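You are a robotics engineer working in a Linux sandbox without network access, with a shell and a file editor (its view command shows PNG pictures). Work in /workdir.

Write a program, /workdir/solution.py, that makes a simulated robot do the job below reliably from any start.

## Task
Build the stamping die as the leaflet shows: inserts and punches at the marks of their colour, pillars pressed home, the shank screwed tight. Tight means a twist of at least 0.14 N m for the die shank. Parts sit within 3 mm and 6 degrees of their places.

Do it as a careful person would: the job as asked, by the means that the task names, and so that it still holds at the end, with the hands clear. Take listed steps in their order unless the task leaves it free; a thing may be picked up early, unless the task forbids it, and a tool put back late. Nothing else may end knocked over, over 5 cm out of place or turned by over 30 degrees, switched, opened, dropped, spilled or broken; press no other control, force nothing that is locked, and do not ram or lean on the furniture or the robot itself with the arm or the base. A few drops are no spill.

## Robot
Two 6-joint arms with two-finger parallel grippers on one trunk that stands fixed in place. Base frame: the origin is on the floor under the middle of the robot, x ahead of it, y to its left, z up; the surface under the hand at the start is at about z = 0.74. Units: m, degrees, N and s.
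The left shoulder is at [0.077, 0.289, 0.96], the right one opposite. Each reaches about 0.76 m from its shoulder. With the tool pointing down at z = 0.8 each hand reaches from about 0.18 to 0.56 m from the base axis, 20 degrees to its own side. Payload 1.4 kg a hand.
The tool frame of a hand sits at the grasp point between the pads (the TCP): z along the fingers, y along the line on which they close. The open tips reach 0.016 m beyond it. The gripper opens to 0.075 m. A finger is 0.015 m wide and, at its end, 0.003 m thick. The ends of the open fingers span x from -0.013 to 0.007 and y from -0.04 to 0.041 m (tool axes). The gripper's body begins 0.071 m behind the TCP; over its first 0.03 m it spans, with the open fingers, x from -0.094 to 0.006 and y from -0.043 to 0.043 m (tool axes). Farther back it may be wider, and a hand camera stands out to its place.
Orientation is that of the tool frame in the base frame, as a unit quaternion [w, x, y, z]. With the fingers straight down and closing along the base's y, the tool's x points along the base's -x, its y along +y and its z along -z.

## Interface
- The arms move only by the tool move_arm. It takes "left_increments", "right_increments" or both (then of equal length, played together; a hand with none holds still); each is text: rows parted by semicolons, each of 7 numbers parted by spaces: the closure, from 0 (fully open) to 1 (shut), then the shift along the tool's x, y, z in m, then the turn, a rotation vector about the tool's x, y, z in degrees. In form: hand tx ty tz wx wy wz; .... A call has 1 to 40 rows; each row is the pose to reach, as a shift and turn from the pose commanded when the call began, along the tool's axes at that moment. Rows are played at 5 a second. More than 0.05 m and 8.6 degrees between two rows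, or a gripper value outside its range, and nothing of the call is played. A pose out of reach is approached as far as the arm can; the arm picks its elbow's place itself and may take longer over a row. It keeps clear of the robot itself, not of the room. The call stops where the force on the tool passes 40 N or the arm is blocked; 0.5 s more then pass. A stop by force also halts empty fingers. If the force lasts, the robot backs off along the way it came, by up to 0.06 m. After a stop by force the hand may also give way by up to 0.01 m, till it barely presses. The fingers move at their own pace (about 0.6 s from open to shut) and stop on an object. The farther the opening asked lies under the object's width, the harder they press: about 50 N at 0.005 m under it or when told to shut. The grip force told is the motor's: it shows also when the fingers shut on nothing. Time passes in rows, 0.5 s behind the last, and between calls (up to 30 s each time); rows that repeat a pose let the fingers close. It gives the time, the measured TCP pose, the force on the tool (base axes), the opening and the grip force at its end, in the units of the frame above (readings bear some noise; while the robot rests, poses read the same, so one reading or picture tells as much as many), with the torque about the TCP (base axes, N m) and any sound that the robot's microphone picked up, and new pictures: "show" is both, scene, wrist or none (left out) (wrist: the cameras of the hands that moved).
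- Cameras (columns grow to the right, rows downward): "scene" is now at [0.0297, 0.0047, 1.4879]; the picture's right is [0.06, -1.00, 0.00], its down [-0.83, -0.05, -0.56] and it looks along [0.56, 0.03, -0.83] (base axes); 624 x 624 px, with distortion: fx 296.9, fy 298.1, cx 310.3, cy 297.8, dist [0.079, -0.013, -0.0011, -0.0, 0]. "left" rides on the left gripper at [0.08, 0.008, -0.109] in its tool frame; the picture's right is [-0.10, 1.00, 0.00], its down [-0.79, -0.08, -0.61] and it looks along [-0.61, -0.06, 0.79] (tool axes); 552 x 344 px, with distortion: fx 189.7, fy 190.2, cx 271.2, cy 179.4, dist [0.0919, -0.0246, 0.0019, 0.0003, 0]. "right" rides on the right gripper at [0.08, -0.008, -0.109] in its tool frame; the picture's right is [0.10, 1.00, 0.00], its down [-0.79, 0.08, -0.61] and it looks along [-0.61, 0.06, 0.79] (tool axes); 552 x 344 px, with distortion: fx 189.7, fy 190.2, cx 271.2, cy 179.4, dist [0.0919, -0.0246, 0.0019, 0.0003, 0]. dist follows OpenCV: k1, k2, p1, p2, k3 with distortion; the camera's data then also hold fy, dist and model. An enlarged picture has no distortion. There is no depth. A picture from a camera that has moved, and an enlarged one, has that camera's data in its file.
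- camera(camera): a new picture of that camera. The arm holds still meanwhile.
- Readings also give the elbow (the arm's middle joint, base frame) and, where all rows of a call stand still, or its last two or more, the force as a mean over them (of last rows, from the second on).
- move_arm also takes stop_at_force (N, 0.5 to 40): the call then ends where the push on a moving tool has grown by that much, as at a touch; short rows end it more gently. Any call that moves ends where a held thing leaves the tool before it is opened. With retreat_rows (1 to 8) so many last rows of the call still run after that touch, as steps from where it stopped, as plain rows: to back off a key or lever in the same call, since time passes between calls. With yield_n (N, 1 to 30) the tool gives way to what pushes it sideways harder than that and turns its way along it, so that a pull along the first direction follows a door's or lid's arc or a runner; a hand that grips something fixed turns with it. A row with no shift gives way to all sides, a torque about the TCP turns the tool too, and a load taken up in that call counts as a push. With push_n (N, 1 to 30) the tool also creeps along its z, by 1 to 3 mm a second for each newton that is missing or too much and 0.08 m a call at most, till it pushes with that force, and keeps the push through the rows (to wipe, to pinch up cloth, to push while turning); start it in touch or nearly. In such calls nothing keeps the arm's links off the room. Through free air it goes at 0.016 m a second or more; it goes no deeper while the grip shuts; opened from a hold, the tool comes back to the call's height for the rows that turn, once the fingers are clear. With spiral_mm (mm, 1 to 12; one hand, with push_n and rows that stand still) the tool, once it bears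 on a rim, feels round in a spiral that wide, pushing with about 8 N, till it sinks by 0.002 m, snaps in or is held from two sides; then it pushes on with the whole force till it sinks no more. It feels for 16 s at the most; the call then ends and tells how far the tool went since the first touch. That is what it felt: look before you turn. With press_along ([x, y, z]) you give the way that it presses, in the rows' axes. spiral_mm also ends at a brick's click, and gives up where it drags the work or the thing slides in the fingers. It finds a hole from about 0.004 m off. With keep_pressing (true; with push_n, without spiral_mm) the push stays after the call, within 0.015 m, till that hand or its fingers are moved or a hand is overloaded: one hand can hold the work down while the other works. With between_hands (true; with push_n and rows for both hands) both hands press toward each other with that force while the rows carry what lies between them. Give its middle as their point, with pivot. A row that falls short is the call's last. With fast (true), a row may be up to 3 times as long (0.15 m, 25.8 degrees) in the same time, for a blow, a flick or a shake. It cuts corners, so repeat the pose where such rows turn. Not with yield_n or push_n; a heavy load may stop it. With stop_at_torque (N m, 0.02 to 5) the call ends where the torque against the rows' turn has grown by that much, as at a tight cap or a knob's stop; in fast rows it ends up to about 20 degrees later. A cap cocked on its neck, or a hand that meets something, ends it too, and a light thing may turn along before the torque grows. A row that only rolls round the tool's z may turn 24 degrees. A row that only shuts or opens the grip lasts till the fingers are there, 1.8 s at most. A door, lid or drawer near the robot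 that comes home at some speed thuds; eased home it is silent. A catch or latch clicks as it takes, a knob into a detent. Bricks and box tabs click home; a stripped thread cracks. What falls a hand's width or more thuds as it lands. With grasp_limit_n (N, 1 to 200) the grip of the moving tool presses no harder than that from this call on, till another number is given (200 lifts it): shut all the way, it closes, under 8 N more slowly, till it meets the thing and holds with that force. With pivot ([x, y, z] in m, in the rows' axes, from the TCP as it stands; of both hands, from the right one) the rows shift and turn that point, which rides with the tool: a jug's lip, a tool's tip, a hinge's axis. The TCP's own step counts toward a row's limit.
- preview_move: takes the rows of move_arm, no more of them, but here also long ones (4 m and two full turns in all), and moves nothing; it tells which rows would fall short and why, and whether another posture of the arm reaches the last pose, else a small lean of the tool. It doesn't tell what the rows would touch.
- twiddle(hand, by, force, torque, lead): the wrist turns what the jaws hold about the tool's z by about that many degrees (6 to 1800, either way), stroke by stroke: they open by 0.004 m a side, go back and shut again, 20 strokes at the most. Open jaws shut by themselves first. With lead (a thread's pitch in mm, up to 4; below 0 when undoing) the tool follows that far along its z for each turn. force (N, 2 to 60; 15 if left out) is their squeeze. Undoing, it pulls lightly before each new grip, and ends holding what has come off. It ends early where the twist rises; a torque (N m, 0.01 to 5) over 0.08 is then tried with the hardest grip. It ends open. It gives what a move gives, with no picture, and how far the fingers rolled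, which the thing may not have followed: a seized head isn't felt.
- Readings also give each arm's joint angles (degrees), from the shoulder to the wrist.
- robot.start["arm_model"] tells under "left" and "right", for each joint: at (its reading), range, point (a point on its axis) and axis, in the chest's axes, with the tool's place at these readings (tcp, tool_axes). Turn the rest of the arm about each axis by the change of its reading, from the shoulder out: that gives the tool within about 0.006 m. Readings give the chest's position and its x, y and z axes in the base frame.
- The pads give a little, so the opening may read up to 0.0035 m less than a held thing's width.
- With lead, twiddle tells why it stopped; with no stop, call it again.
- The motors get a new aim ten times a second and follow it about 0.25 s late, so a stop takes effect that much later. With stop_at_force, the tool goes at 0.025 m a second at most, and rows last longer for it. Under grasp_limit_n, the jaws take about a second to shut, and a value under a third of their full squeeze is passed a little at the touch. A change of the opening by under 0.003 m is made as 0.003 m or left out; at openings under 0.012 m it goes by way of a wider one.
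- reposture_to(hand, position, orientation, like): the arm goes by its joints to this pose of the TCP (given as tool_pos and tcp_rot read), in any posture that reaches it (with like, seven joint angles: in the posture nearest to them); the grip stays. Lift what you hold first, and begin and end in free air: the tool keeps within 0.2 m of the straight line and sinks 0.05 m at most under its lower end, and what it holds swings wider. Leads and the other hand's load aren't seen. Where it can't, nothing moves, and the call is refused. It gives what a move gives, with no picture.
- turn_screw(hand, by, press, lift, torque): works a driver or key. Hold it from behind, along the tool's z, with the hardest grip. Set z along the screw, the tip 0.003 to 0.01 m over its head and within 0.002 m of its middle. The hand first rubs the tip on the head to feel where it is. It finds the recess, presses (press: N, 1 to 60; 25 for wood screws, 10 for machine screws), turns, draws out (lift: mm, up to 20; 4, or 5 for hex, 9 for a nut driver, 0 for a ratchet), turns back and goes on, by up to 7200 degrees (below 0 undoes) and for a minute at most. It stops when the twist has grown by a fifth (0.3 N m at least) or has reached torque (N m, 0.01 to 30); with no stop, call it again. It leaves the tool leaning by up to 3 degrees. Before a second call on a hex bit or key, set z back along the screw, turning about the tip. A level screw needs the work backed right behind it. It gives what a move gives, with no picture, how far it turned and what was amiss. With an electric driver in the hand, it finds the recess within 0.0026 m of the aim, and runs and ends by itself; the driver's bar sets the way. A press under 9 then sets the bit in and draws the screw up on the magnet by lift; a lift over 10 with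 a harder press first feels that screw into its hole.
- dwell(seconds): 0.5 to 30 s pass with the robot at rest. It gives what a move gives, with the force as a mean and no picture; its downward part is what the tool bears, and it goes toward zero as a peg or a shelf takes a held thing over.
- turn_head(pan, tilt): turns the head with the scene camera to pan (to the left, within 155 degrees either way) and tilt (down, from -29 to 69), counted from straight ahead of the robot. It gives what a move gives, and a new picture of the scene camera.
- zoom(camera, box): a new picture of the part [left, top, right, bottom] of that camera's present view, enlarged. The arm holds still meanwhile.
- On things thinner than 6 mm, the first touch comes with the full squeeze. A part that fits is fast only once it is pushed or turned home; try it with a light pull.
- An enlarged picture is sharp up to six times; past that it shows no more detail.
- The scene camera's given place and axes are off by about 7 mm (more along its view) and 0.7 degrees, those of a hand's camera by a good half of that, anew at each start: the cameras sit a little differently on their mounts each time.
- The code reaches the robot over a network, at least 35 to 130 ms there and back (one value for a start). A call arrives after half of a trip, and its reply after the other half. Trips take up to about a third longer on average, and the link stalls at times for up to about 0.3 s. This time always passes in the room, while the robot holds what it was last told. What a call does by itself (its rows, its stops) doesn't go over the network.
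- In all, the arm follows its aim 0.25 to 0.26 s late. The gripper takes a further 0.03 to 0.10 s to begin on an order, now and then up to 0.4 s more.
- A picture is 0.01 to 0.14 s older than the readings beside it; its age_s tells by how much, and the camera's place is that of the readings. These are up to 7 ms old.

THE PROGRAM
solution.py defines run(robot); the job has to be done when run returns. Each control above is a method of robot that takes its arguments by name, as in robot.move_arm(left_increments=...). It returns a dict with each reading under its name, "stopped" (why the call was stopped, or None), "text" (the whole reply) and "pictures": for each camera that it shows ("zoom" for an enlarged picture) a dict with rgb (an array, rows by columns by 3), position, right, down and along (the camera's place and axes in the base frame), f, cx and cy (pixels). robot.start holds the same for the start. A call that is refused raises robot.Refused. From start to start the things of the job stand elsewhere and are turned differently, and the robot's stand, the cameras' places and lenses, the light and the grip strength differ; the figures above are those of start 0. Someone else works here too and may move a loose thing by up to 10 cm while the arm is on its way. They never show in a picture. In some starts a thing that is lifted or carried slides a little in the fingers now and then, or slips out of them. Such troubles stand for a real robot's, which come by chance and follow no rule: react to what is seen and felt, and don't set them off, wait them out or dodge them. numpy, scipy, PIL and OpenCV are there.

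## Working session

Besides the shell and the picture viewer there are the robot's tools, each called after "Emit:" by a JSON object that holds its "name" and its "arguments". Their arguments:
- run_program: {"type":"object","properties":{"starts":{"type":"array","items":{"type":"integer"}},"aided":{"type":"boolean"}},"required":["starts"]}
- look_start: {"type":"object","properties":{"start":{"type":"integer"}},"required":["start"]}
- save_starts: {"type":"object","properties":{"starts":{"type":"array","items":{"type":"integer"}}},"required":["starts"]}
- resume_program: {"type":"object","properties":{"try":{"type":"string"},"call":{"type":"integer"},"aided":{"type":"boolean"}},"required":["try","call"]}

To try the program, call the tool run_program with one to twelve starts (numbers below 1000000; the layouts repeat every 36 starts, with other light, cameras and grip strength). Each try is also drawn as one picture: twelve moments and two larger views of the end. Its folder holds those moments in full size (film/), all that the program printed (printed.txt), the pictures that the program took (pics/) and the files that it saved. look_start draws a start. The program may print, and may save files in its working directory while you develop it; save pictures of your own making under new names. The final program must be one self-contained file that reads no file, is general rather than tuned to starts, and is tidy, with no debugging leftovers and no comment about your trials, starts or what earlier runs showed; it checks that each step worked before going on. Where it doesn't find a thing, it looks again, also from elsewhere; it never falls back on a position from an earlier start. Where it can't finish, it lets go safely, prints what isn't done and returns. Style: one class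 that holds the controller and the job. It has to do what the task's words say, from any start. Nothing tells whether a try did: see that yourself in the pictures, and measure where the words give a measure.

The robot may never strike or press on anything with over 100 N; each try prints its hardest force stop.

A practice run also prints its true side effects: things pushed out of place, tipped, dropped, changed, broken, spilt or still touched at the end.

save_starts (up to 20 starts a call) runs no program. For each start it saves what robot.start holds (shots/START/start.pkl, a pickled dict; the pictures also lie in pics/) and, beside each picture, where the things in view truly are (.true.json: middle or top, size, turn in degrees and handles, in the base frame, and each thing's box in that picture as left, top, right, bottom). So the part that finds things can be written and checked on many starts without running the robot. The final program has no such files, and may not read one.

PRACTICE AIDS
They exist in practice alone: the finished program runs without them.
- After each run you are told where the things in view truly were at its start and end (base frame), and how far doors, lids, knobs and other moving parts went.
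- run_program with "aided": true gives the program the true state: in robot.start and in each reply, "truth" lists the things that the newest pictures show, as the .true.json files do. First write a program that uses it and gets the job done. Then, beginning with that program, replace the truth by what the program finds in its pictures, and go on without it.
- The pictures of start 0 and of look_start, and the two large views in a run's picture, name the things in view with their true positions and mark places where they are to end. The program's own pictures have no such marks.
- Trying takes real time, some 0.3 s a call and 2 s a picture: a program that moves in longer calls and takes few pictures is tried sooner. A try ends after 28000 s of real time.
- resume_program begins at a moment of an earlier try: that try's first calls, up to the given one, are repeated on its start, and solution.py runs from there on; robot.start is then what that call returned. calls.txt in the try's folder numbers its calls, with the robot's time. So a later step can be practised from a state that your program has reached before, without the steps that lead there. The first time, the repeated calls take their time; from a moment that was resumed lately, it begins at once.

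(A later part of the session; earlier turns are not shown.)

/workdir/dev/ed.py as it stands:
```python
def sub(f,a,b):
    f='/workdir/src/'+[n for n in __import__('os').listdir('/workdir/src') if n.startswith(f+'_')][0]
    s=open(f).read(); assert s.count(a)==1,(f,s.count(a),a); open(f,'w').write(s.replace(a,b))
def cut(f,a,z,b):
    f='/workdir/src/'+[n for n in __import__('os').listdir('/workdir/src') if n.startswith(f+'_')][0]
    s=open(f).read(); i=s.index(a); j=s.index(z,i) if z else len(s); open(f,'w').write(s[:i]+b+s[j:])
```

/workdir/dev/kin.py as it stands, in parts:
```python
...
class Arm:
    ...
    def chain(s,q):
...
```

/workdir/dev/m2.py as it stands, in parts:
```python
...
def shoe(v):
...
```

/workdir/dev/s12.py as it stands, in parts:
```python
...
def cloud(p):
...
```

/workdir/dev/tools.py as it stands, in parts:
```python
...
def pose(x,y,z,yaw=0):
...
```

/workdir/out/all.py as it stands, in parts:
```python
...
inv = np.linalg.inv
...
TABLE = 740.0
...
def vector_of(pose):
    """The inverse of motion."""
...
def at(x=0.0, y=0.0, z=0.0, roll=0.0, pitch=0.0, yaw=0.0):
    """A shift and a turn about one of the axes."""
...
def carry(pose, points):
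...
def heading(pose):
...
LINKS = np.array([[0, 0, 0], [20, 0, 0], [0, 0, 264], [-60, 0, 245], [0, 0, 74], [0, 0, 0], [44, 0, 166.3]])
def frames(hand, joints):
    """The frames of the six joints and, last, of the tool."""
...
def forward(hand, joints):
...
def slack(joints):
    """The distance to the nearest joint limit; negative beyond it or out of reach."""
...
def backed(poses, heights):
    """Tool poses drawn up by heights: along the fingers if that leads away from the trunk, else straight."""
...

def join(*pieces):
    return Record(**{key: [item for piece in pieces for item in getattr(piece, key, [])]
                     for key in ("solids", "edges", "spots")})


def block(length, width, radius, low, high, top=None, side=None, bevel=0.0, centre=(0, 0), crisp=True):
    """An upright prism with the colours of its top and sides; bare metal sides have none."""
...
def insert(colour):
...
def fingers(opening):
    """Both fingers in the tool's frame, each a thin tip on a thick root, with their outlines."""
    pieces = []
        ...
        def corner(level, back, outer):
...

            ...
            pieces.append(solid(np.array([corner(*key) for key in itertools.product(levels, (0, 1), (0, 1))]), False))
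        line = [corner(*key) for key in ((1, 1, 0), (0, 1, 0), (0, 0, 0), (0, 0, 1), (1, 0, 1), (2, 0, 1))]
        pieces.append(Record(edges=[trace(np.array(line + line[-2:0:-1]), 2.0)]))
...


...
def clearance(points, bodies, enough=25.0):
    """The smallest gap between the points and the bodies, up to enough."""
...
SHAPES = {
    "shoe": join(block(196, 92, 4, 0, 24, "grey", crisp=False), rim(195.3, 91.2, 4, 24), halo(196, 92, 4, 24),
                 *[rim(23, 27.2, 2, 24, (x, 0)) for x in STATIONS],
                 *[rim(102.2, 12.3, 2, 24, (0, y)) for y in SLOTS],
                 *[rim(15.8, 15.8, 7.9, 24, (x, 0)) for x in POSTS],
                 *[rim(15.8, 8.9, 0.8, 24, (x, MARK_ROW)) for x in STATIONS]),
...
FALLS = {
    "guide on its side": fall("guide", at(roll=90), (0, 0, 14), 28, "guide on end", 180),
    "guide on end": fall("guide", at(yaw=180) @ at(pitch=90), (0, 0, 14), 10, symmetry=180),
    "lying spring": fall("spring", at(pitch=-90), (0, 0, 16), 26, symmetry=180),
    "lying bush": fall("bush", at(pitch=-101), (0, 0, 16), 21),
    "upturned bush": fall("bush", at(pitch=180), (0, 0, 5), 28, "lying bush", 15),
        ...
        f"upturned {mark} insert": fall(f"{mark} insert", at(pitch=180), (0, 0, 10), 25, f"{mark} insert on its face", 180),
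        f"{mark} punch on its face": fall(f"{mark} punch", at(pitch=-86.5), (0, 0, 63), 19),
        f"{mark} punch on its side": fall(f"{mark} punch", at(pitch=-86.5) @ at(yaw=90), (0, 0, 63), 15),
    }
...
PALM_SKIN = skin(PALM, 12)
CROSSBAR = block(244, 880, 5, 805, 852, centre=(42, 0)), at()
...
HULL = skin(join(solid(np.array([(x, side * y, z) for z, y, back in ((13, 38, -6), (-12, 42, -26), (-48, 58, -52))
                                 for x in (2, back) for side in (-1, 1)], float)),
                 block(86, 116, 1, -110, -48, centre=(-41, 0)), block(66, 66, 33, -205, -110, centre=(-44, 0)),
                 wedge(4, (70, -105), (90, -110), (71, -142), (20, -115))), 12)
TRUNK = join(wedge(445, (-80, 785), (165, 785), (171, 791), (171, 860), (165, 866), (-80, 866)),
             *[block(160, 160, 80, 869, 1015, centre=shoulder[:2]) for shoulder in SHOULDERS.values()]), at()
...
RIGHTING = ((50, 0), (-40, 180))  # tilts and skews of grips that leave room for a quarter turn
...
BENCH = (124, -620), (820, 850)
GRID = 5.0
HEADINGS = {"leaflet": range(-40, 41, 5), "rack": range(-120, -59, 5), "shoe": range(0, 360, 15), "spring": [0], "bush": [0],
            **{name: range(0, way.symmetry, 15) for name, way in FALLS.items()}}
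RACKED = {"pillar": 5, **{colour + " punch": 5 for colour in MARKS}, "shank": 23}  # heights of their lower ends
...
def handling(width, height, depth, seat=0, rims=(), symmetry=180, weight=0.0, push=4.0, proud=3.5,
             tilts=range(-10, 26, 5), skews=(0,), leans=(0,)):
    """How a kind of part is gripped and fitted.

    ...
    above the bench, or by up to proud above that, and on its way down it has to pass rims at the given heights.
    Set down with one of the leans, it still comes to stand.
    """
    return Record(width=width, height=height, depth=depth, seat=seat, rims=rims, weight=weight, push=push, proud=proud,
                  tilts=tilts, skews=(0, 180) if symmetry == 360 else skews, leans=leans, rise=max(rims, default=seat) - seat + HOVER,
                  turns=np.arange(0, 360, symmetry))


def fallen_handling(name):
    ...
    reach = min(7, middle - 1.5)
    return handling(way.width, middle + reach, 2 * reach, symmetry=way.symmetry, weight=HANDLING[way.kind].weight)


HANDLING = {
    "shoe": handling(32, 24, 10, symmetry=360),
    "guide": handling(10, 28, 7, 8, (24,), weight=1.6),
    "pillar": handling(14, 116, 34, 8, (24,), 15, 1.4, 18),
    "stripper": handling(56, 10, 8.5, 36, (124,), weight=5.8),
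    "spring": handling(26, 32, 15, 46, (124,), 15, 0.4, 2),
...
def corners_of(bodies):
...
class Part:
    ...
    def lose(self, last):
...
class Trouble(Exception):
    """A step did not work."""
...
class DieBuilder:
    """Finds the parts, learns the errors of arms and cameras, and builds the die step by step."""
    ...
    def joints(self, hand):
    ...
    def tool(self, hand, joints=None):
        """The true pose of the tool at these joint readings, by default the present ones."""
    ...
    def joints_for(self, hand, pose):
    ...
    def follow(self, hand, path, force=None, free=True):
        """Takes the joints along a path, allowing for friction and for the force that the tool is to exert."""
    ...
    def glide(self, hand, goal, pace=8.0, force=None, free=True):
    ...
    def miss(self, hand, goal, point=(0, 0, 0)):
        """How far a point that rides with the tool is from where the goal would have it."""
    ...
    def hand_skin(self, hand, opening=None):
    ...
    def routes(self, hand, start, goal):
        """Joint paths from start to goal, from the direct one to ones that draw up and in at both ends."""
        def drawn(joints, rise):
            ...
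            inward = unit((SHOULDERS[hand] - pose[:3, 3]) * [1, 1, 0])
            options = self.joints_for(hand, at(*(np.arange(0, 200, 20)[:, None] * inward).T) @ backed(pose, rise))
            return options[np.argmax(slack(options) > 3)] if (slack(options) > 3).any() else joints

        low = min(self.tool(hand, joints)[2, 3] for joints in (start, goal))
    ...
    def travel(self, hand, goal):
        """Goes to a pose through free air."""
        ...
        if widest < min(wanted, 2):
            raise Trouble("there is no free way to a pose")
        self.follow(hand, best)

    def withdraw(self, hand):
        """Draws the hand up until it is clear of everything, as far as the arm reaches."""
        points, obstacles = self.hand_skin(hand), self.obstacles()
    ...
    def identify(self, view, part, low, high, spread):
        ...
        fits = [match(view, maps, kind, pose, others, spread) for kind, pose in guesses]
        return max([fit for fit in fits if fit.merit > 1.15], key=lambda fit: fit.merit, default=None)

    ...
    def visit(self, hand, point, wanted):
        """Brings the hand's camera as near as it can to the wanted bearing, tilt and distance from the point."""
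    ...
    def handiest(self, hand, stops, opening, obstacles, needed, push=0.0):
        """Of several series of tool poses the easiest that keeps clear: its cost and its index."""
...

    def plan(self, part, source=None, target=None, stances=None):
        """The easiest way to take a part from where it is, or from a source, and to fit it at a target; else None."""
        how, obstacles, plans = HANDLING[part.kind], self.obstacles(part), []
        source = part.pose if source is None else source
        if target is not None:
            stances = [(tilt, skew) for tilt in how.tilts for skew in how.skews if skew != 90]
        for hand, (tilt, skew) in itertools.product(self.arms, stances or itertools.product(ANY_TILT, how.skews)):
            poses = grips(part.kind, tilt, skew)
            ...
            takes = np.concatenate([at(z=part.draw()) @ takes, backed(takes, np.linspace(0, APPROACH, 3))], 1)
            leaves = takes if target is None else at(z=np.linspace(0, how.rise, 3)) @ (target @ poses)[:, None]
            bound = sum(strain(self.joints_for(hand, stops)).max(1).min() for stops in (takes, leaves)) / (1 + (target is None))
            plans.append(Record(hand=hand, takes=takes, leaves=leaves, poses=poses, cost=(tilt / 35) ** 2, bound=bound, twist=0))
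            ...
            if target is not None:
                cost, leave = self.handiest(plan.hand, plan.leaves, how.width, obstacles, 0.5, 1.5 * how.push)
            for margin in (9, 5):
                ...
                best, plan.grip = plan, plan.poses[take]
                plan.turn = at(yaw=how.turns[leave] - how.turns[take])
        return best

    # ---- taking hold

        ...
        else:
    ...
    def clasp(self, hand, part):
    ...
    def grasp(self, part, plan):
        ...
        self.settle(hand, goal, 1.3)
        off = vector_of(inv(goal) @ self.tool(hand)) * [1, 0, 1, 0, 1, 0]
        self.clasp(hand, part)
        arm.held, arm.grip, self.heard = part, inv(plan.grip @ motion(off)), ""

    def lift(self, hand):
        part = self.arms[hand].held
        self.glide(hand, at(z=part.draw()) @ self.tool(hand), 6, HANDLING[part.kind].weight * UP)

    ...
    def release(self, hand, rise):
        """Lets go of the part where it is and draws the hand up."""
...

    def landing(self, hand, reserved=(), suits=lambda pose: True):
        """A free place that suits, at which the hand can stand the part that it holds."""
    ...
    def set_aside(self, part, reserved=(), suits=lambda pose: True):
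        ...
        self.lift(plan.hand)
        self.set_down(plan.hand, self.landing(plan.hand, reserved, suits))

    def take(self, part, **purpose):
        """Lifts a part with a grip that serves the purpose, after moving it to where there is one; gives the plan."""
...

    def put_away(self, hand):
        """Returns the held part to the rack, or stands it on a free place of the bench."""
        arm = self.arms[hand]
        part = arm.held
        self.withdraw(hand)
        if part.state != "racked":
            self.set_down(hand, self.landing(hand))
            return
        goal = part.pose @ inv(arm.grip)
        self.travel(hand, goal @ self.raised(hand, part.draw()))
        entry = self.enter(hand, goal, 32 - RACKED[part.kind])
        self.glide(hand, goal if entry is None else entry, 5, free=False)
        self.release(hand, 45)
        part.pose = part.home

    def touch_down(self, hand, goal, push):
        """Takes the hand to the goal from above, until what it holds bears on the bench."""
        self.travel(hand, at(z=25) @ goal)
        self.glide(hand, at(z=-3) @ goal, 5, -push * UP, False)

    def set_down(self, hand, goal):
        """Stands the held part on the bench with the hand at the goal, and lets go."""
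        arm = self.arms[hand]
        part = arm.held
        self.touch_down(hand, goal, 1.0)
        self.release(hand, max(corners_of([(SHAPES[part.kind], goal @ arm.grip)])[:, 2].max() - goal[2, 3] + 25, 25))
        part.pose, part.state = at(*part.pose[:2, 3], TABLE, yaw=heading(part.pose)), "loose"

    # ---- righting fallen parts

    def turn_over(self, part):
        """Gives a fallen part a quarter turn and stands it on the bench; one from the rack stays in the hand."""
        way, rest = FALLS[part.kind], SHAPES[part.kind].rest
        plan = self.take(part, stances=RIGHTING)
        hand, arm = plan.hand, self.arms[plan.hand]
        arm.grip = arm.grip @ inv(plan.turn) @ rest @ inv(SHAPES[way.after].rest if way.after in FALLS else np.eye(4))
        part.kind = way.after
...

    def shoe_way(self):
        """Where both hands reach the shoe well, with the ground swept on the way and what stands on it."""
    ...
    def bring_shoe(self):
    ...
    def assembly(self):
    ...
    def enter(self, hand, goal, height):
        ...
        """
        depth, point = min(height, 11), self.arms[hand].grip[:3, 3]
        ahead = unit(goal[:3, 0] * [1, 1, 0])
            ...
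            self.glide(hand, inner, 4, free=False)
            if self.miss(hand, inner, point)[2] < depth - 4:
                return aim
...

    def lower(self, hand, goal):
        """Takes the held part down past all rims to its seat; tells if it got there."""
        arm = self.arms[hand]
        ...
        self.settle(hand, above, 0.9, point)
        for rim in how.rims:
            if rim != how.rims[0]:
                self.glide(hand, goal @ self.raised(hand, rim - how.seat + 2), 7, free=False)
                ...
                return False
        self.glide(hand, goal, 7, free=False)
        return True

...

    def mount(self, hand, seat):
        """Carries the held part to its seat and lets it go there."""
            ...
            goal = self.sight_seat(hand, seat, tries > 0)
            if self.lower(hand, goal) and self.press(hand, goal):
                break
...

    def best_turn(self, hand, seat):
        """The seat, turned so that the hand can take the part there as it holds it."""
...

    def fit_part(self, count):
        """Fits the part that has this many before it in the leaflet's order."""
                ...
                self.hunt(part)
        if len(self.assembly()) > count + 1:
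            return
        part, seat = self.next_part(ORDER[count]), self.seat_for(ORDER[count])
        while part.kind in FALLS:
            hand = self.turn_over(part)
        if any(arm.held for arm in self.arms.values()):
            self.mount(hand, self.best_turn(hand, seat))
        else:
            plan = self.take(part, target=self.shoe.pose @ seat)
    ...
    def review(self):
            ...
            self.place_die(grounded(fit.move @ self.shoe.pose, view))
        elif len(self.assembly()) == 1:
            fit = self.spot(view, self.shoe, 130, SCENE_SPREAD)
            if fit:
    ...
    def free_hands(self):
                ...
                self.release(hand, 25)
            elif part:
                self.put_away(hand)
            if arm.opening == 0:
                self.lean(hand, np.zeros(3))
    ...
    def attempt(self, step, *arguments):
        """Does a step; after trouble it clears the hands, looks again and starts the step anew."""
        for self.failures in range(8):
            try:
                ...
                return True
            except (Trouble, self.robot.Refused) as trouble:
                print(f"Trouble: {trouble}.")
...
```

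```bash
cd /workdir; python3 - <<'E'
import sys; sys.path.insert(0,'dev')
from ed import *
sub('b','''    """Both fingers in the tool's frame, each a thin tip on a thick root, with their outlines."""''','''    """Both fingers in the tool's frame, each a thin tip, a thick root and a foot, with their outlines."""''')
sub('b','''        line = [corner(*key)''','''        pieces.append(block(94, 21, 0, -68, -48, centre=(-41, side * (opening / 2 + 10.5)), crisp=False))
        line = [corner(*key)''')
sub('b','(0, 0, 63), 19)','(0, 0, 64), 19)')
sub('b','(0, 0, 63), 15)','(0, 0, 64), 15)')
sub('d','''tilts=range(-10, 26, 5), skews=(0,), leans=(0,)):''','''tilts=range(-10, 26, 5), skews=(0,), leans=(0,), short=0):''')
sub('d','''    Set down with one of the leans, it still comes to stand.
''','''    It is let go so far short of its seat. Set down with one of the leans, it still comes to stand.
''')
sub('d','''    return Record(width=width, height=height, depth=depth, seat=seat, rims=rims, weight=weight, push=push, proud=proud,
                  tilts=tilts, skews=(0, 180) if symmetry == 360 else skews, leans=leans, rise=max(rims, default=seat) - seat + HOVER,
                  turns=np.arange(0, 360, symmetry))''','''    return Record(width=width, height=height, depth=depth, seat=seat, rims=rims, weight=weight, push=push,
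                  proud=proud, tilts=tilts, skews=(0, 180) if symmetry == 360 else skews, leans=leans, short=short,
                  rise=max(rims, default=seat) - seat + HOVER, turns=np.arange(0, 360, symmetry))''')
sub('d','''symmetry=way.symmetry, weight=HANDLING[way.kind].weight)''','''symmetry=way.symmetry, weight=HANDLING[way.kind].weight,
                    short=10 * ("punch" in name))''')
sub('d','''            raise Trouble("there is no free way to a pose")
        self.follow(hand, best)
''','''            raise Trouble("there is no free way to a pose")
        self.follow(hand, best)
        if norm(self.miss(hand, goal)) > 15:
            raise Trouble("the hand is held up on its way")
''')
sub('e','''        return max([fit for fit in fits if fit.merit > 1.15], key=lambda fit: fit.merit, default=None)''',
'''        good = [fit for fit in fits if fit.merit > 1.15]
        if part.pose is not None and part.kind in FALLS and fits[0].support > 0.38:
            good.append(fits[0])  # seen from low down, a lying part may have no table behind it
        return max(good, key=lambda fit: fit.merit, default=None)''')
cut('f','    def plan(self','    # ---- taking hold','''    def plan(self, part, source=None, target=None):
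        """The easiest way to take a part from where it is, or from a source, and to fit it at a target; else None."""
        how, fitting, obstacles, plans = HANDLING[part.kind], HANDLING[part.name], self.obstacles(part), []
        source = part.pose if source is None else source
        if stances is None:
            pass
        return best

''') if 0 else None
sub('f','''        how, obstacles, plans = HANDLING[part.kind], self.obstacles(part), []
        source = part.pose if source is None else source
        if target is not None:
            stances = [(tilt, skew) for tilt in how.tilts for skew in how.skews if skew != 90]
''','''        how, fitting, obstacles, plans = HANDLING[part.kind], HANDLING[part.name], self.obstacles(part), []
        source = part.pose if source is None else source
        if target is not None:
            stances = stances or [(tilt, skew) for tilt in how.tilts for skew in how.skews if skew != 90]
            target = target @ at(yaw=fitting.turns) @ inv(getattr(SHAPES[part.kind], "rest", np.eye(4)))
            target = at(z=np.linspace(how.short, fitting.rise, 3)) @ target[:, None]
''')
sub('f','''            leaves = takes if target is None else at(z=np.linspace(0, how.rise, 3)) @ (target @ poses)[:, None]
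''','''            leaves = takes if target is None else target @ poses[0]
''')
sub('f','''obstacles, 0.5, 1.5 * how.push)''','''obstacles, 0.5, 1.5 * fitting.push)''')
sub('f','''at(yaw=how.turns[leave] - how.turns[take])''','''at(yaw=fitting.turns[leave] - how.turns[take])''')
sub('f','''        off = vector_of(inv(goal) @ self.tool(hand)) * [1, 0, 1, 0, 1, 0]
        self.clasp(hand, part)
''','''        off = vector_of(inv(goal) @ self.tool(hand)) * [1, 0, 1, 0, 1, 0]
        if norm(off[:3]) > 5:
            raise Trouble(f"the fingers do not get down to the {part.name}")
        self.clasp(hand, part)
        if part.state == "racked":
            part.home = part.pose
''')
cut('f','    def put_away(','    def shoe_way(','''    def put_away(self, hand):
        """Returns the held part to the rack, or puts it on a free place of the bench."""
        arm = self.arms[hand]
        part, best = arm.held, None
        self.withdraw(hand)
        if part.kind in RACKED:
            goals = part.home @ at(yaw=HANDLING[part.kind].turns) @ inv(arm.grip)
            _, best = self.handiest(hand, at(z=[0, 45]) @ goals[:, None], arm.span, self.obstacles(), 0.5)
        if best is None:
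            self.set_down(hand)
            return
        self.travel(hand, at(z=45) @ goals[best])
        entry = self.enter(hand, goals[best], 32 - RACKED[part.kind])
        self.glide(hand, goals[best] if entry is None else entry, 5, free=False)
        self.release(hand, 45)
        part.pose, part.state = part.home, "racked"

    def set_down(self, hand, reserved=(), suits=lambda pose: True):
        """Stands the held part on a free place of the bench that suits, and lets go."""
        arm = self.arms[hand]
        part, goal = arm.held, self.landing(hand, reserved, suits)
        self.travel(hand, at(z=25) @ goal)
        self.glide(hand, at(z=-3) @ goal, 5, -UP, False)
        self.release(hand, max(corners_of([(SHAPES[part.kind], goal @ arm.grip)])[:, 2].max() - goal[2, 3] + 25, 25))
        part.pose, part.state = at(*part.pose[:2, 3], TABLE, yaw=heading(part.pose)), "loose"

    def turn_over(self, part):
        """Gives a fallen part a quarter turn and stands it on the bench."""
        after, rest = FALLS[part.kind].after, SHAPES[part.kind].rest
        plan = self.take(part, stances=RIGHTING)
        arm = self.arms[plan.hand]
        arm.grip = arm.grip @ inv(plan.turn) @ rest @ inv(getattr(SHAPES[after], "rest", np.eye(4)))
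        part.kind = after
        self.set_down(plan.hand)

''')
sub('f','''        self.set_down(plan.hand, self.landing(plan.hand, reserved, suits))''','''        self.set_down(plan.hand, reserved, suits)''')
sub('f','''    def landing(self, hand, reserved=(), suits=lambda pose: True):''','''    def landing(self, hand, reserved, suits):''')
sub('g','''    def lower(self, hand, goal):
        """Takes the held part down past all rims to its seat; tells if it got there."""''','''    def lower(self, hand, goal, short):
        """Takes the held part down past all rims to its seat, or so far short of it; tells if it got there."""''')
sub('g','''        for rim in how.rims:
            if rim != how.rims[0]:''','''        for rim in [rim for rim in how.rims if rim > how.seat + short]:
            if rim != how.rims[0]:''')
sub('g','''        self.glide(hand, goal, 7, free=False)
        return True''','''        self.glide(hand, goal @ self.raised(hand, short), 7, free=False)
        return True''')
sub('g','''    def mount(self, hand, seat):''','''    def mount(self, hand, seat, short=0):''')
sub('g','''            if self.lower(hand, goal) and self.press(hand, goal):''','''            if self.lower(hand, goal, short) and (short or self.press(hand, goal)):''')
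cut('g','    def best_turn(','    def fit_part(','''    def mount_fallen(self, part, seat):
        """Takes a part of the rack from where it lies straight to its seat, with the hand leaning; gives the hand."""
        kind, rest = part.kind, SHAPES[part.kind].rest
        plan = self.take(part, target=self.shoe.pose @ seat, stances=RIGHTING)
        arm = self.arms[plan.hand]
        part.kind, arm.grip = part.name, arm.grip @ rest
        try:
            self.mount(plan.hand, seat @ plan.turn, HANDLING[kind].short)
        finally:
            if arm.held and part.state != "fitted" and "snap" not in self.heard:
                part.kind, arm.grip = kind, arm.grip @ inv(rest)
        self.visit(plan.hand, part.pose[:3, 3] + HANDLING[part.kind].height * UP, (0, 0, 190))
        return plan.hand

''')
sub('g','''        while part.kind in FALLS:
            hand = self.turn_over(part)
        if any(arm.held for arm in self.arms.values()):
            self.mount(hand, self.best_turn(hand, seat))
''','''        while part.kind in FALLS and part.name not in RACKED:
            self.turn_over(part)
        if part.kind in FALLS:
            hand = self.mount_fallen(part, seat)
''')
E
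grep -n "rest" src/*.py | grep -v "^src/c_" | cut -c1-170
```

```text
src/a_geometry.py:97:    """The distance to the nearest joint limit; negative beyond it or out of reach."""
src/b_shapes.py:154:    """A shape of prisms that lies turned, with its origin under the point to hold; rest is its upright frame."""
src/b_shapes.py:162:    rest = at(*-carry(turn, [hold])[0, :2], -corners[:, 2].min()) @ turn
src/b_shapes.py:163:    pieces = [moved(join(*pieces), rest)]
src/b_shapes.py:170:    return Record(**vars(join(*pieces)), rest=rest)
src/d_robot.py:31:    The fingers close on its width and reach down from its top by depth. It rests at the height seat
src/d_robot.py:42:    middle = carry(SHAPES[name].rest, [way.hold])[0, 2]
src/d_robot.py:191:    def nearest_hand(self, pose):
src/e_look.py:71:        """Searches the view for those of the parts whose place is unknown, the clearest matches first."""
src/f_handle.py:22:            target = target @ at(yaw=fitting.turns) @ inv(getattr(SHAPES[part.kind], "rest", np.eye(4)))
src/f_handle.py:180:        hand = self.nearest_hand(part.pose)
src/f_handle.py:265:        after, rest = FALLS[part.kind].after, SHAPES[part.kind].rest
src/f_handle.py:268:        arm.grip = arm.grip @ inv(plan.turn) @ rest @ inv(getattr(SHAPES[after], "rest", np.eye(4)))
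src/g_job.py:134:        """The nearest part of that name that is not fitted yet."""
src/g_job.py:145:        kind, rest = part.kind, SHAPES[part.kind].rest
src/g_job.py:148:        part.kind, arm.grip = part.name, arm.grip @ rest
src/g_job.py:153:                part.kind, arm.grip = kind, arm.grip @ inv(rest)
src/g_job.py:178:        hand, place = self.nearest_hand(last), last[:2, 3]
src/g_job.py:228:        hand = self.nearest_hand(shank.pose)
```

```bash
cd /workdir; python3 - <<'E'
import sys; sys.path.insert(0,'dev')
from ed import *
sub('b','''def join(*pieces):
    return Record(**{key: [item for piece in pieces for item in getattr(piece, key, [])]
                     for key in ("solids", "edges", "spots")})''','''def join(*pieces, rest=np.eye(4)):
    """One shape of several; rest is where its upright frame is, if it lies."""
    return Record(rest=rest, **{key: [item for piece in pieces for item in getattr(piece, key, [])]
                                for key in ("solids", "edges", "spots")})''')
sub('b','''Record(**vars(join(*pieces)), rest=rest)''','''join(*pieces, rest=rest)''')
sub('b','''with its origin under the point to hold; rest is its upright frame."""''','''with its origin under the point to hold."""''')
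sub('f','''inv(getattr(SHAPES[part.kind], "rest", np.eye(4)))''','''inv(SHAPES[part.kind].rest)''')
sub('f','''inv(getattr(SHAPES[after], "rest", np.eye(4)))''','''inv(SHAPES[after].rest)''')
E
cat > dev/cfg.py <<'E'
STATE='040_start6/state_692.pkl'
def main(b):
    G.diag=False
    for p in b.parts:
        if p.kind in FALLS and 'punch' in p.kind: p.pose=p.pose@at(x=-1)
    n=len(b.assembly())-1
    for k in range(n,20):
        if not b.attempt(b.fit_part,k): return
    b.attempt(b.tighten); b.attempt(b.free_hands)
E
python3 dev/lib.py
```

```text
(no output)
```

Emit:
{"name": "resume_program", "arguments": {"try": "040_start6", "call": 692}}

```text
start 6: the program ran to its end; ended at 1990 s after 377 calls; force stops 0; side effects: none; picture: runs/043_start6/film.png
truly, at the start (base frame, m): die shoe middle [0.323, 0.212, 0.752], turned 124.0 degrees; strip guide middle [0.663, 0.499, 0.754], turned -124.0 degrees; die spring middle [0.225, 0.073, 0.756], turned 98.0 degrees; bronze bush middle [0.344, -0.06, 0.751], turned 9.0 degrees; strip guide middle [0.525, 0.143, 0.754], turned -78.0 degrees; die spring middle [0.3, -0.275, 0.756], turned -36.0 degrees; bronze bush middle [0.453, -0.352, 0.751], turned 92.0 degrees; pilot insert middle [0.304, -0.172, 0.752], turned 87.0 degrees; pilot punch middle [0.49, -0.182, 0.778], turned -90.0 degrees; slot insert middle [0.469, 0.117, 0.752], turned 146.0 degrees; slot punch middle [0.49, -0.099, 0.779], turned -90.0 degrees; form insert middle [0.366, -0.11, 0.752], turned -13.0 degrees; form punch middle [0.49, -0.224, 0.778], turned -90.0 degrees; parting insert middle [0.399, -0.013, 0.752], turned -139.0 degrees; parting punch middle [0.49, -0.14, 0.778], turned -90.0 degrees; stripper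 plate middle [0.249, 0.487, 0.745], turned -86.0 degrees
truly, at the end (base frame, m): die shoe middle [0.292, 0.05, 0.752], turned 123.0 degrees; strip guide middle [0.273, 0.038, 0.762], turned 123.0 degrees; die spring middle [0.327, -0.005, 0.802], turned -82.0 degrees; bronze bush middle [0.327, -0.006, 0.829], turned -43.0 degrees; bronze bush middle [0.256, 0.105, 0.829], turned 81.0 degrees; pilot insert middle [0.313, 0.017, 0.76], turned 123.0 degrees; pilot punch middle [0.313, 0.017, 0.81], turned 123.0 degrees; parting punch middle [0.27, 0.083, 0.81], turned -57.0 degrees; stripper plate middle [0.292, 0.05, 0.781], turned 123.0 degrees; punch plate middle [0.291, 0.05, 0.827], turned 123.0 degrees; top plate middle [0.292, 0.05, 0.851], turned 122.0 degrees; guide pillar middle [0.256, 0.106, 0.806], turned 152.0 degrees; guide pillar middle [0.328, -0.005, 0.806], turned -71.0 degrees; die shank middle [0.292, 0.05, 0.871], turned 32.0 degrees
Trouble: there is no free way to a pose.
[1069 t1990 f72] real 628 cpu 13
```

```bash
cd /workdir; dev/tg 043 "" 200 | head -70
```

```text
[697 t1421 f9] find_closely red punch on its face [ 404.9 -290.3 740.5] [0.68, 0.66, 0.66, 0.66, 0.63, 0.47, 0.46, 0.47, 0.47]
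[702 t1428 f9] grasp red punch on its face w 18.2
[707 t1441 f12] see_grip [ 2. -0.9 0.4 -0.1 0. 0.1] s0.81 [ 2.5 -0.2 1. -0. -0.2 0. ] s0.57 [ 4.2 0.2 0. -0. -1.6 0. ] s0.54
[721 t1463 f15] inspect red punch [ 0.1 -0.4 1.6 0.3 0. -0. ] s0.75
[721 t1463 f15] == STEP fit_part 14 True fail 0
[723 t1467 f16] find_closely yellow punch [491.8 -93.2 743.9] [0.77]
[726 t1471 f16] grasp yellow punch w 18.2
[729 t1478 f19] see_grip [-3.7 -1.1 -0.7 -0.1 0.3 0.1] s0.88 [-5.4 0. -5.5 -0. 0. 0. ] s0.89 [-0.9 1.7 -0.4 -0.2 0.1 0.2] s0.44
[736 t1488 f20] press yellow punch True '' 4.0 [0.5 1.9 0.8]
[741 t1493 f22] inspect yellow punch [ 0.4 -0. 1.1 0. 0.3 0.1] s0.76
[741 t1493 f22] == STEP fit_part 15 True fail 0
[743 t1498 f23] find_closely blue punch [ 495. -215.5 744.4] [0.78]
[746 t1503 f23] grasp blue punch w 18.4
[749 t1510 f26] see_grip [-1.7 0. -0.1 -0.1 -0.4 0.1] s0.69 [-4. 0. -4. -0.1 -0.7 0.1] s0.69 [-0.1 -0.3 0.3 -0. -0.1 0. ] s0.38
[775 t1541 f27] enter blue punch right [-3.4 0. 0.6]
[782 t1550 f27] enter blue punch right [ 1.7 -0. -0.3]
[784 t1552 f27] press blue punch True '' 4.0 [-1. 3.1 0.9]
[789 t1557 f29] inspect blue punch [ 0.1 0.3 2. -0.2 0.1 0.1] s0.85
[789 t1557 f29] == STEP fit_part 16 True fail 0
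[791 t1562 f30] find_closely grey punch [ 491.3 -132.7 744.3] [0.68]
[794 t1566 f30] grasp grey punch w 18.4
[797 t1573 f33] see_grip [-1.8 -1. -1.1 0.1 0.5 -0.1] s0.79 [-4.4 0. -5.3 0.1 0.2 -0.1] s0.78 [-1.7 0.9 -0.5 -0. 1.1 -0. ] s0.47
[804 t1583 f34] press grey punch True '' 4.0 [-0.4 1.9 1.7]
[809 t1588 f36] inspect grey punch [ 0.4 -0.5 1.1 0.4 0.3 0.1] s0.79
[809 t1588 f36] == STEP fit_part 17 True fail 0
[814 t1606 f40] find_closely top plate [540.8 393.5 739.8] [0.79, 0.79, 0.79, 0.79]
[818 t1612 f40] grasp top plate w 55.9
[822 t1622 f43] see_grip [-0.4 0.2 -0.5 0. 0.7 0.1] s0.77 [-1. 0.1 -6.3 0. 0.6 0.1] s0.77 [-1.9 0.5 -8.6 0.1 -1.5 0.3] s0.44
[831 t1634 f44] press top plate True '' 4.0 [ 1.8 1.1 -1.4]
[836 t1639 f46] inspect top plate [ 0.2 0.3 -0.4 0.1 0. 0. ] s0.85
[836 t1639 f46] == STEP fit_part 18 True fail 0
[839 t1647 f51] find_closely lying shank [ 243.5 -148.8 742. ] [0.45, 0.35, 0.35, 0.27, 0.43]
[843 t1653 f51] grasp lying shank w 19.1
[845 t1658 f51] landing lying shank [ 284. -100. 740.] [-60. 37. 129. -35. 4. -3.]
[851 t1673 f51] put_away left
[858 t1689 f53] review [] [('lying shank', ([ 286., -106.]))] [ 0.4 -0.2 2.4 0.1 -0. 0.2] s0.75 2
[862 t1704 f58] find_closely lying shank [ 284.5 -104.9 742.4] [0.52, 0.42, 0.28, 0.52, 0.53]
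[867 t1711 f58] grasp lying shank w 18.4
[871 t1722 f61] see_grip [-0.3 0.4 0.9 0. -1.6 0. ] s0.76 [ 3.6 0.2 -1.8 0.1 -1.8 0.1] s0.75 [ 4.5 -0.6 -0.6 0. -2.3 0. ] s0.49
[926 t1784 f62] enter shank left None
[929 t1786 f65] see_grip [-0.2 0. 0.3 0.1 1.7 0.1] s0.74 [ 3.2 -0.2 -2.3 0.1 1.6 0.1] s0.72 [ 4.7 -0.8 0.3 0.1 -2.1 0.1] s0.56
[934 t1792 f66] enter shank left [ 0. -0. 0.]
[936 t1794 f66] press shank True '' 4.0 [-0.8 0.5 5.8]
[943 t1806 f68] inspect shank [ 0.1 -0. 5.5 0. 0.2 -0. ] s0.71
[943 t1806 f68] == STEP fit_part 19 True fail 1
[946 t1811 f70] inspect shank [ 0.3 -0.1 5.3 0.1 0.1 0. ] s0.76
[965 t1835 f70] turn_shank 115 [ 0. 0.01 -0. 0.02 0.04 0.03 0.05 0. 0.03 0. -0.01 -0.04 0.01 -0.01]
[989 t1868 f70] turn_shank 115 [ 0.1 0.05 0.03 0.06 0.06 0.05 0. 0. -0.02 -0.01 -0.04 0.04 0.03 -0.01]
[1008 t1896 f70] turn_shank 115 [-0.01 0.06 0.04 -0.03 -0.02 -0.03 0. -0.02 -0.01 0.01 0. 0. 0.02 -0.02]
[1027 t1925 f70] turn_shank 115 [-0.02 0.03 0.02 0. 0.05 0.01 0. -0.04 0.01 -0.03 -0.02 0. 0.02 -0.01]
[1054 t1960 f70] turn_shank 115 [-0.01 -0.01 0.02 0.13 0.15 0.21 0.16 0.2 0.18 0.21 0.13 0.19 0.2 0.28]
[1063 t1975 f70] turn_shank 115 [0.13 0.15 0.21 0.16 0.2 0.18 0.21 0.13 0.19 0.2 0.28 0.3 0.29 0.24]
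[1066 t1978 f72] inspect shank [ 0.4 -0. 0.7 0.3 0.1 0. ] s0.81
[1066 t1978 f72] == STEP tighten True fail 0
[1069 t1990 f72] == STEP g True fail 0
```

```bash
cd /workdir; awk -F'[][ ]' '($2>=843 && $2<=846) || ($2>=867 && $2<=936)' runs/043_start6/trace.txt | sed -E 's/np.float64//g; s/ +/ /g' | grep -v "lean" | cut -c1-110 | head -90
```

```text
[843 t1653 f51] grasp lying shank w 19.1
[844 t1654 f51] glide [-0.6 0.3 -0.6] 31.8
[844 t1654 f51] take lying shank left cost 2.81 tilt 50 open 38
[844 t1654 f51] !! travel there is no free way to a pose
[845 t1658 f51] glide [ 2.3 1.4 -0.5] C 111.3
[845 t1658 f51] landing lying shank [ 284. -100. 740.] [-60. 37. 129. -35. 4. -3.]
[867 t1711 f58] grasp lying shank w 18.4
[868 t1712 f58] glide [-0.9 0.8 -0.6] 33.2
[868 t1712 f58] take lying shank left cost 3.48 tilt 50 open 38
[870 t1722 f58] travel [ 1.4 0.7 -0.7] 
[871 t1722 f61] see_grip [-0.3 0.4 0.9 0. -1.6 0. ] s0.76 [ 3.6 0.2 -1.8 0.1 -1.8 0.1] s0.75 [ 4.5 -0.6 -0.6 0
[871 t1722 f62] see_die [ 0.7 1. 1.6 1. -0. 0.4] s0.73
[872 t1723 f62] glide [-0.2 0.7 -0.6] 170.5
[873 t1724 f62] glide [-0.3 -1.3 -0.9] 165.3
[874 t1725 f62] glide [ 0.9 0.7 -0.4] 165.7
[875 t1726 f62] glide [-0.5 0.3 0. ] 166.2
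[876 t1727 f62] glide [-0.5 0.1 0. ] 166.1
[877 t1729 f62] glide [-1.1 -1.3 7.2] C 159.4
[878 t1730 f62] glide [-0.1 0.1 -2.4] C 160.2
[879 t1731 f62] glide [-0.2 0.3 -2.4] 160.2
[880 t1732 f62] glide [-0.6 -0.1 -2.4] 160.2
[881 t1733 f62] glide [0.7 0.8 1.4] 163.9
[882 t1735 f62] glide [-0.5 -1.1 7. ] C 159.1
[883 t1736 f62] glide [-0.4 -0.4 1.2] C 163.5
[884 t1737 f62] glide [-0.1 -0.5 1.4] 163.6
[885 t1738 f62] glide [-0.5 -0.4 2.2] 164.4
[886 t1739 f62] glide [-0.4 -0.3 1.9] 164.1
[887 t1740 f62] glide [-0.6 -0.5 7. ] C 159.2
[888 t1742 f62] glide [-1.2 -0.6 0.5] C 162.8
[889 t1743 f62] glide [-1. -0.2 0.4] 162.7
[890 t1744 f62] glide [-1. -0.3 0.5] 162.8
[891 t1745 f62] glide [-0.2 0.5 0.4] 162.7
[892 t1746 f62] glide [-1.5 -0.7 7. ] C 159.1
[893 t1747 f62] glide [ 1. -0.1 0.3] C 162.6
[894 t1748 f62] glide [ 1. -0.3 0.3] 162.6
[895 t1749 f62] glide [ 0.9 -0.1 0. ] 162.3
[896 t1750 f62] glide [-0.6 -1.5 -0.3] 162.0
[897 t1752 f62] glide [ 0.8 -0.3 7.1] C 159.2
[898 t1753 f62] glide [ 0.4 0.8 -0.3] C 162.0
[899 t1754 f62] glide [ 0.6 1.1 -0.7] 161.6
[900 t1755 f62] glide [ 0.6 0.3 -1.3] 161.1
[901 t1756 f62] glide [ 0.6 0.3 -1.2] 161.2
[902 t1757 f62] glide [0.3 0.5 7. ] C 159.2
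[903 t1758 f62] glide [-1.6 -2.2 -1. ] C 161.3
[904 t1759 f62] glide [-1.2 -2.3 1. ] 163.3
[905 t1760 f62] glide [-1.1 -1.3 1.3] 163.6
[906 t1761 f62] glide [-1.1 -1.2 1.1] 163.4
[907 t1763 f62] glide [-1.2 -1.1 7.1] C 159.3
[908 t1764 f62] glide [-0.4 1.2 -1.1] C 161.3
[909 t1765 f62] glide [ 0.7 2.1 -0.1] 162.3
[910 t1766 f62] glide [-0.5 1.2 -0.5] 161.9
[911 t1767 f62] glide [-0.6 1.6 -0.6] 161.9
[912 t1768 f62] glide [-0.5 0.8 7.3] C 159.4
[913 t1769 f62] glide [ 1. -0.5 -0.2] C 162.3
[914 t1770 f62] glide [ 1.1 -0.4 -0.3] 162.2
[915 t1771 f62] glide [ 0.5 -0.3 0.6] 163.1
[916 t1773 f62] glide [ 0.5 -0.9 7.3] C 159.5
[917 t1774 f62] glide [-1.1 -0.1 -0. ] C 162.5
[918 t1775 f62] glide [-0.9 -0.2 0.5] 163.0
[919 t1776 f62] glide [-1. -0.1 0.5] 163.0
[920 t1777 f62] glide [-0.9 -0.2 0.5] 163.0
[921 t1778 f62] glide [-1.8 -0.6 7.4] C 159.5
[922 t1779 f62] glide [ 0.4 -0.8 -0.1] C 162.5
[923 t1780 f62] glide [ 0.2 -0.9 -0.6] 162.0
[924 t1781 f62] glide [ 0.2 -0.7 -0.5] 162.1
[925 t1782 f62] glide [ 0.5 -0.7 -0.5] 162.2
[926 t1784 f62] glide [ 0.1 -1.4 7.3] C 159.4
[926 t1784 f62] enter shank left None
[927 t1785 f62] glide [ 1.8 1.2 -0.1] C 179.1
[928 t1786 f62] travel [ 2.6 1.7 -0.1] 
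[929 t1786 f65] see_grip [-0.2 0. 0.3 0.1 1.7 0.1] s0.74 [ 3.2 -0.2 -2.3 0.1 1.6 0.1] s0.72 [ 4.7 -0.8 0.3 0.1
[929 t1786 f66] see_die [-0.3 0.9 1.5 0.9 -0.1 -0.6] s0.71
[930 t1788 f66] glide [ 1.1 0.4 -0.4] 171.2
[931 t1788 f66] glide [ 0.7 0.3 -0.2] 166.4
[932 t1790 f66] glide [-0.4 0.8 -0.8] 165.8
[933 t1790 f66] glide [-0.2 0.3 -0.1] 166.6
[934 t1792 f66] glide [-0.3 -0.2 6.9] C 159.6
[934 t1792 f66] enter shank left [ 0. -0. 0.]
[935 t1793 f66] glide [-0.6 -0.3 6.8] C 159.5
[936 t1794 f66] press shank True '' 4.0 [-0.8 0.5 5.8]
```

```bash
cd /workdir; python3 - <<'E'
import sys; sys.path.insert(0,'dev')
from ed import *
sub('g','''            if self.miss(hand, inner, point)[2] < depth - 4:''','''            if self.miss(hand, inner, point)[2] < (depth + HANDLING[arm.held.kind].proud - 0.5) / 2:''')
sub('g','''        depth, point = min(height, 11), self.arms[hand].grip[:3, 3]''','''        arm = self.arms[hand]
        depth, point = min(height, 11), arm.grip[:3, 3]''')
E
cat > dev/off.py <<'E'
import sys,pickle
sys.path.insert(0,'/workdir/dev')
from lib import *
def load(run,state,call=None):
    b=DieBuilder.__new__(DieBuilder); vars(b).update(pickle.load(open(f'/workdir/runs/{run}/state_{state}.pkl','rb')))
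    if call:
        L=pickle.load(open(f'/workdir/runs/{run}/log.pkl','rb'))['log']; b.reading=[d for d in L if d['n']<=call and 'left_tool_pos' in d][-1]
    return b
def why(b,hand,joints,points,obstacles,floor=TABLE):
    arm=b.arms[hand]; chain=arm.base@np.array(frames(hand,np.atleast_2d(joints)+arm.offsets)); cloud=carry(chain[-1]@arm.tip,points)
    fore=carry(chain[2],np.linspace([-60,0,60],LINKS[3],8)); aims=forward(hand,joints)
    return np.array([clearance(cloud,obstacles),clearance(cloud[:,len(PALM_SKIN):],[CROSSBAR]),clearance(fore,obstacles,65)-40,clearance(carry(aims,HULL),[TRUNK]),cloud[...,2].min()-floor,cloud[:,:len(PALM_SKIN),2].min()-TABLE]).round(1)
E
python3 - <<'E'
import sys; sys.path.insert(0,'dev')
from off import *
b=load('043_start6',836,844)
p=next(p for p in b.parts if p.name=='shank'); seat=b.seat_for('shank')
plan=b.plan(p,target=b.shoe.pose@seat,stances=RIGHTING); h=plan.hand; arm=b.arms[h]
arm.held=p; arm.grip=inv(plan.grip)@SHAPES[p.kind].rest; p.kind='shank'
goal=at(z=HANDLING['shank'].rise)@b.shoe.pose@seat@plan.turn@inv(arm.grip)
s,e=b.joints(h),b.joints_for(h,goal); print(h,s,e,goal[:3,3])
pts,obs=b.hand_skin(h),b.obstacles()
print(why(b,h,s,pts,obs),why(b,h,e,pts,obs))
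for path in b.routes(h,s,e):
    print(len(path),why(b,h,path,pts,obs),b.tool(h,path)[:,2,3].max().round(),[int(why(b,h,j,pts,obs).min()) for j in path[::3]])
E
```

```text
left [-54.34  54.45  79.2   39.77  54.04  78.51] [-16.92  23.12 113.64  53.74  52.66 -78.67] [295.19  61.55 917.87]
[ 3.4 25.  25.  25.  12.7 27.2] [ 16.   25.   25.   25.  134.  152.2]
38 [-11.7  25.   25.   25.   13.8  27.9] 918.0 [5, -4, -6, -7, -6, -7, -6, 0, 0, 2, 8, 12, 15]
43 [-6.9 25.  25.  25.  17.1 31.7] 918.0 [7, 7, 8, -6, -4, -6, -6, -1, 1, 3, 7, 11, 13, 15, 16]
49 [-6.6 25.  25.  25.  16.6 31.3] 919.0 [7, 9, 9, 12, 12, 5, -4, -4, 0, 4, 10, 13, 15, 16, 16, 16, 16]
38 [-11.7  25.   25.   25.   13.8  27.9] 918.0 [5, -4, -6, -7, -6, -7, -6, 0, 0, 2, 8, 12, 15]
40 [-10.3  25.   25.   25.   14.2  28.3] 954.0 [5, -4, -10, -6, -6, -6, 6, 12, 20, 25, 25, 25, 25, 16]
42 [-11.8  25.   25.   25.   14.8  28.9] 1000.0 [6, -4, -11, -8, -6, 1, 18, 25, 25, 25, 25, 25, 25, 25]
38 [-11.7  25.   25.   25.   13.8  27.9] 918.0 [5, -4, -6, -7, -6, -7, -6, 0, 0, 2, 8, 12, 15]
```

```bash
cd /workdir; python3 - <<'E'
import sys; sys.path.insert(0,'dev')
from ed import *
sub('d','''            options = self.joints_for(hand, at(*(np.arange(0, 200, 20)[:, None] * inward).T) @ backed(pose, rise))
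            return options[np.argmax(slack(options) > 3)] if (slack(options) > 3).any() else joints
''','''            shifts = at(*(np.arange(0, 200, 20)[:, None] * inward).T)[:, None]
            options = self.joints_for(hand, shifts @ [backed(pose, rise), at(z=rise) @ pose]).reshape(-1, 6)
            return next((option for option in options if slack(option) > 3), joints - [0, rise / 8, 0, 0, 0, 0])
''')
E
python3 - <<'E'
import sys; sys.path.insert(0,'dev')
from off import *
b=load('043_start6',836,844)
p=next(p for p in b.parts if p.name=='shank'); seat=b.seat_for('shank')
plan=b.plan(p,target=b.shoe.pose@seat,stances=RIGHTING); h=plan.hand; arm=b.arms[h]
arm.held=p; arm.grip=inv(plan.grip)@SHAPES[p.kind].rest; p.kind='shank'
goal=at(z=HANDLING['shank'].rise)@b.shoe.pose@seat@plan.turn@inv(arm.grip)
s,e=b.joints(h),b.joints_for(h,goal); print(h,s,e,goal[:3,3])
pts,obs=b.hand_skin(h),b.obstacles()
for path in b.routes(h,s,e):
    print(len(path),why(b,h,path,pts,obs),b.tool(h,path)[:,2,3].max().round(),slack(path).min().round(),[int(why(b,h,j,pts,obs).min()) for j in path[::3]])
E
```

```text
left [-54.34  54.45  79.2   39.77  54.04  78.51] [-16.92  23.12 113.64  53.74  52.66 -78.67] [295.19  61.55 917.87]
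38 [-11.7  25.   25.   25.   13.8  27.9] 918.0 26.0 [5, -4, -6, -7, -6, -7, -6, 0, 0, 2, 8, 12, 15]
43 [-6.9 25.  25.  25.  17.1 31.7] 918.0 25.0 [7, 7, 8, -6, -4, -6, -6, -1, 1, 3, 7, 11, 13, 15, 16]
49 [-6.6 25.  25.  25.  16.6 31.3] 919.0 14.0 [7, 9, 9, 12, 12, 5, -4, -4, 0, 4, 10, 13, 15, 16, 16, 16, 16]
44 [12.4 25.  25.  25.  21.7 36.2] 924.0 19.0 [12, 21, 22, 25, 25, 25, 25, 25, 25, 25, 24, 22, 20, 18, 16]
48 [11.7 25.  25.  25.  21.  35.5] 963.0 10.0 [11, 23, 25, 25, 25, 25, 25, 25, 25, 25, 25, 25, 25, 25, 25, 25]
52 [12.8 25.  25.  25.  22.1 36.6] 1008.0 4.0 [12, 18, 17, 25, 25, 25, 25, 25, 25, 25, 25, 25, 25, 25, 25, 25, 25, 16]
58 [10.7 25.  25.  25.  20.7 34.7] 1061.0 26.0 [10, 25, 25, 25, 25, 25, 25, 25, 25, 25, 25, 25, 25, 25, 25, 25, 25, 25, 25, 16]
```

```bash
cd /workdir; python3 - <<'E'
import sys; sys.path.insert(0,'dev')
from ed import *
sub('h','''        elif len(self.assembly()) == 1:
            fit''','''        else:
            fit''')
sub('h','''            elif part:
                self.put_away(hand)
''','''            elif part and self.failures < TRIES - 2:
                self.put_away(hand)
            elif part:
                self.let_go(hand)
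''')
sub('h','for self.failures in range(8):','for self.failures in range(TRIES):')
sub('h','''            except (Trouble, self.robot.Refused) as trouble:''','''            except (Trouble, self.robot.Refused, ValueError) as trouble:''')
sub('d','''GRID = 5.0
''','''GRID = 5.0
TRIES = 8
''')
sub('f','''    def turn_over(self, part):''','''    def let_go(self, hand):
        """As a last resort, lowers the held part until it rests on something and opens the fingers."""
        arm, pose = self.arms[hand], self.tool(hand)
        part = arm.held
        gap = corners_of([(SHAPES[part.kind], pose @ arm.grip)])[:, 2].min() - TABLE
        path = self.line(hand, pose, at(z=-gap) @ pose, 5)
        for joints in itertools.takewhile(lambda joints: slack(joints) > 0, path):
            self.follow(hand, joints[None], free=False)
            if self.miss(hand, self.tool(hand, joints))[2] > 6:
                break
        self.release(hand, 25)
        part.lose(part.pose)

    def turn_over(self, part):''')
sub('g','''        if len(self.assembly()) > count + 1:
            return
''','''        if len(self.assembly()) > count + 1:
            return
        if self.failures and not count:
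            self.bring_shoe()
''')
E
cat >> dev/trace.py <<'E'
for _n in ('fit_part','survey','bring_shoe','tighten','free_hands','review'):
    def _w(f):
        def g(b,*a,**k):
            try: return f(b,*a,**k)
            except ValueError as e:
                if not hasattr(e,'told'): e.told=1; traceback.print_exc(file=sys.stdout)
                raise
        g.__name__=_n; return g
    setattr(DieBuilder,_n,_w(getattr(DieBuilder,_n)))
G.diag=False
E
printf 'def main(b):\n    b.build()\n' > dev/cfg.py; python3 dev/lib.py
```

```text
(no output)
```

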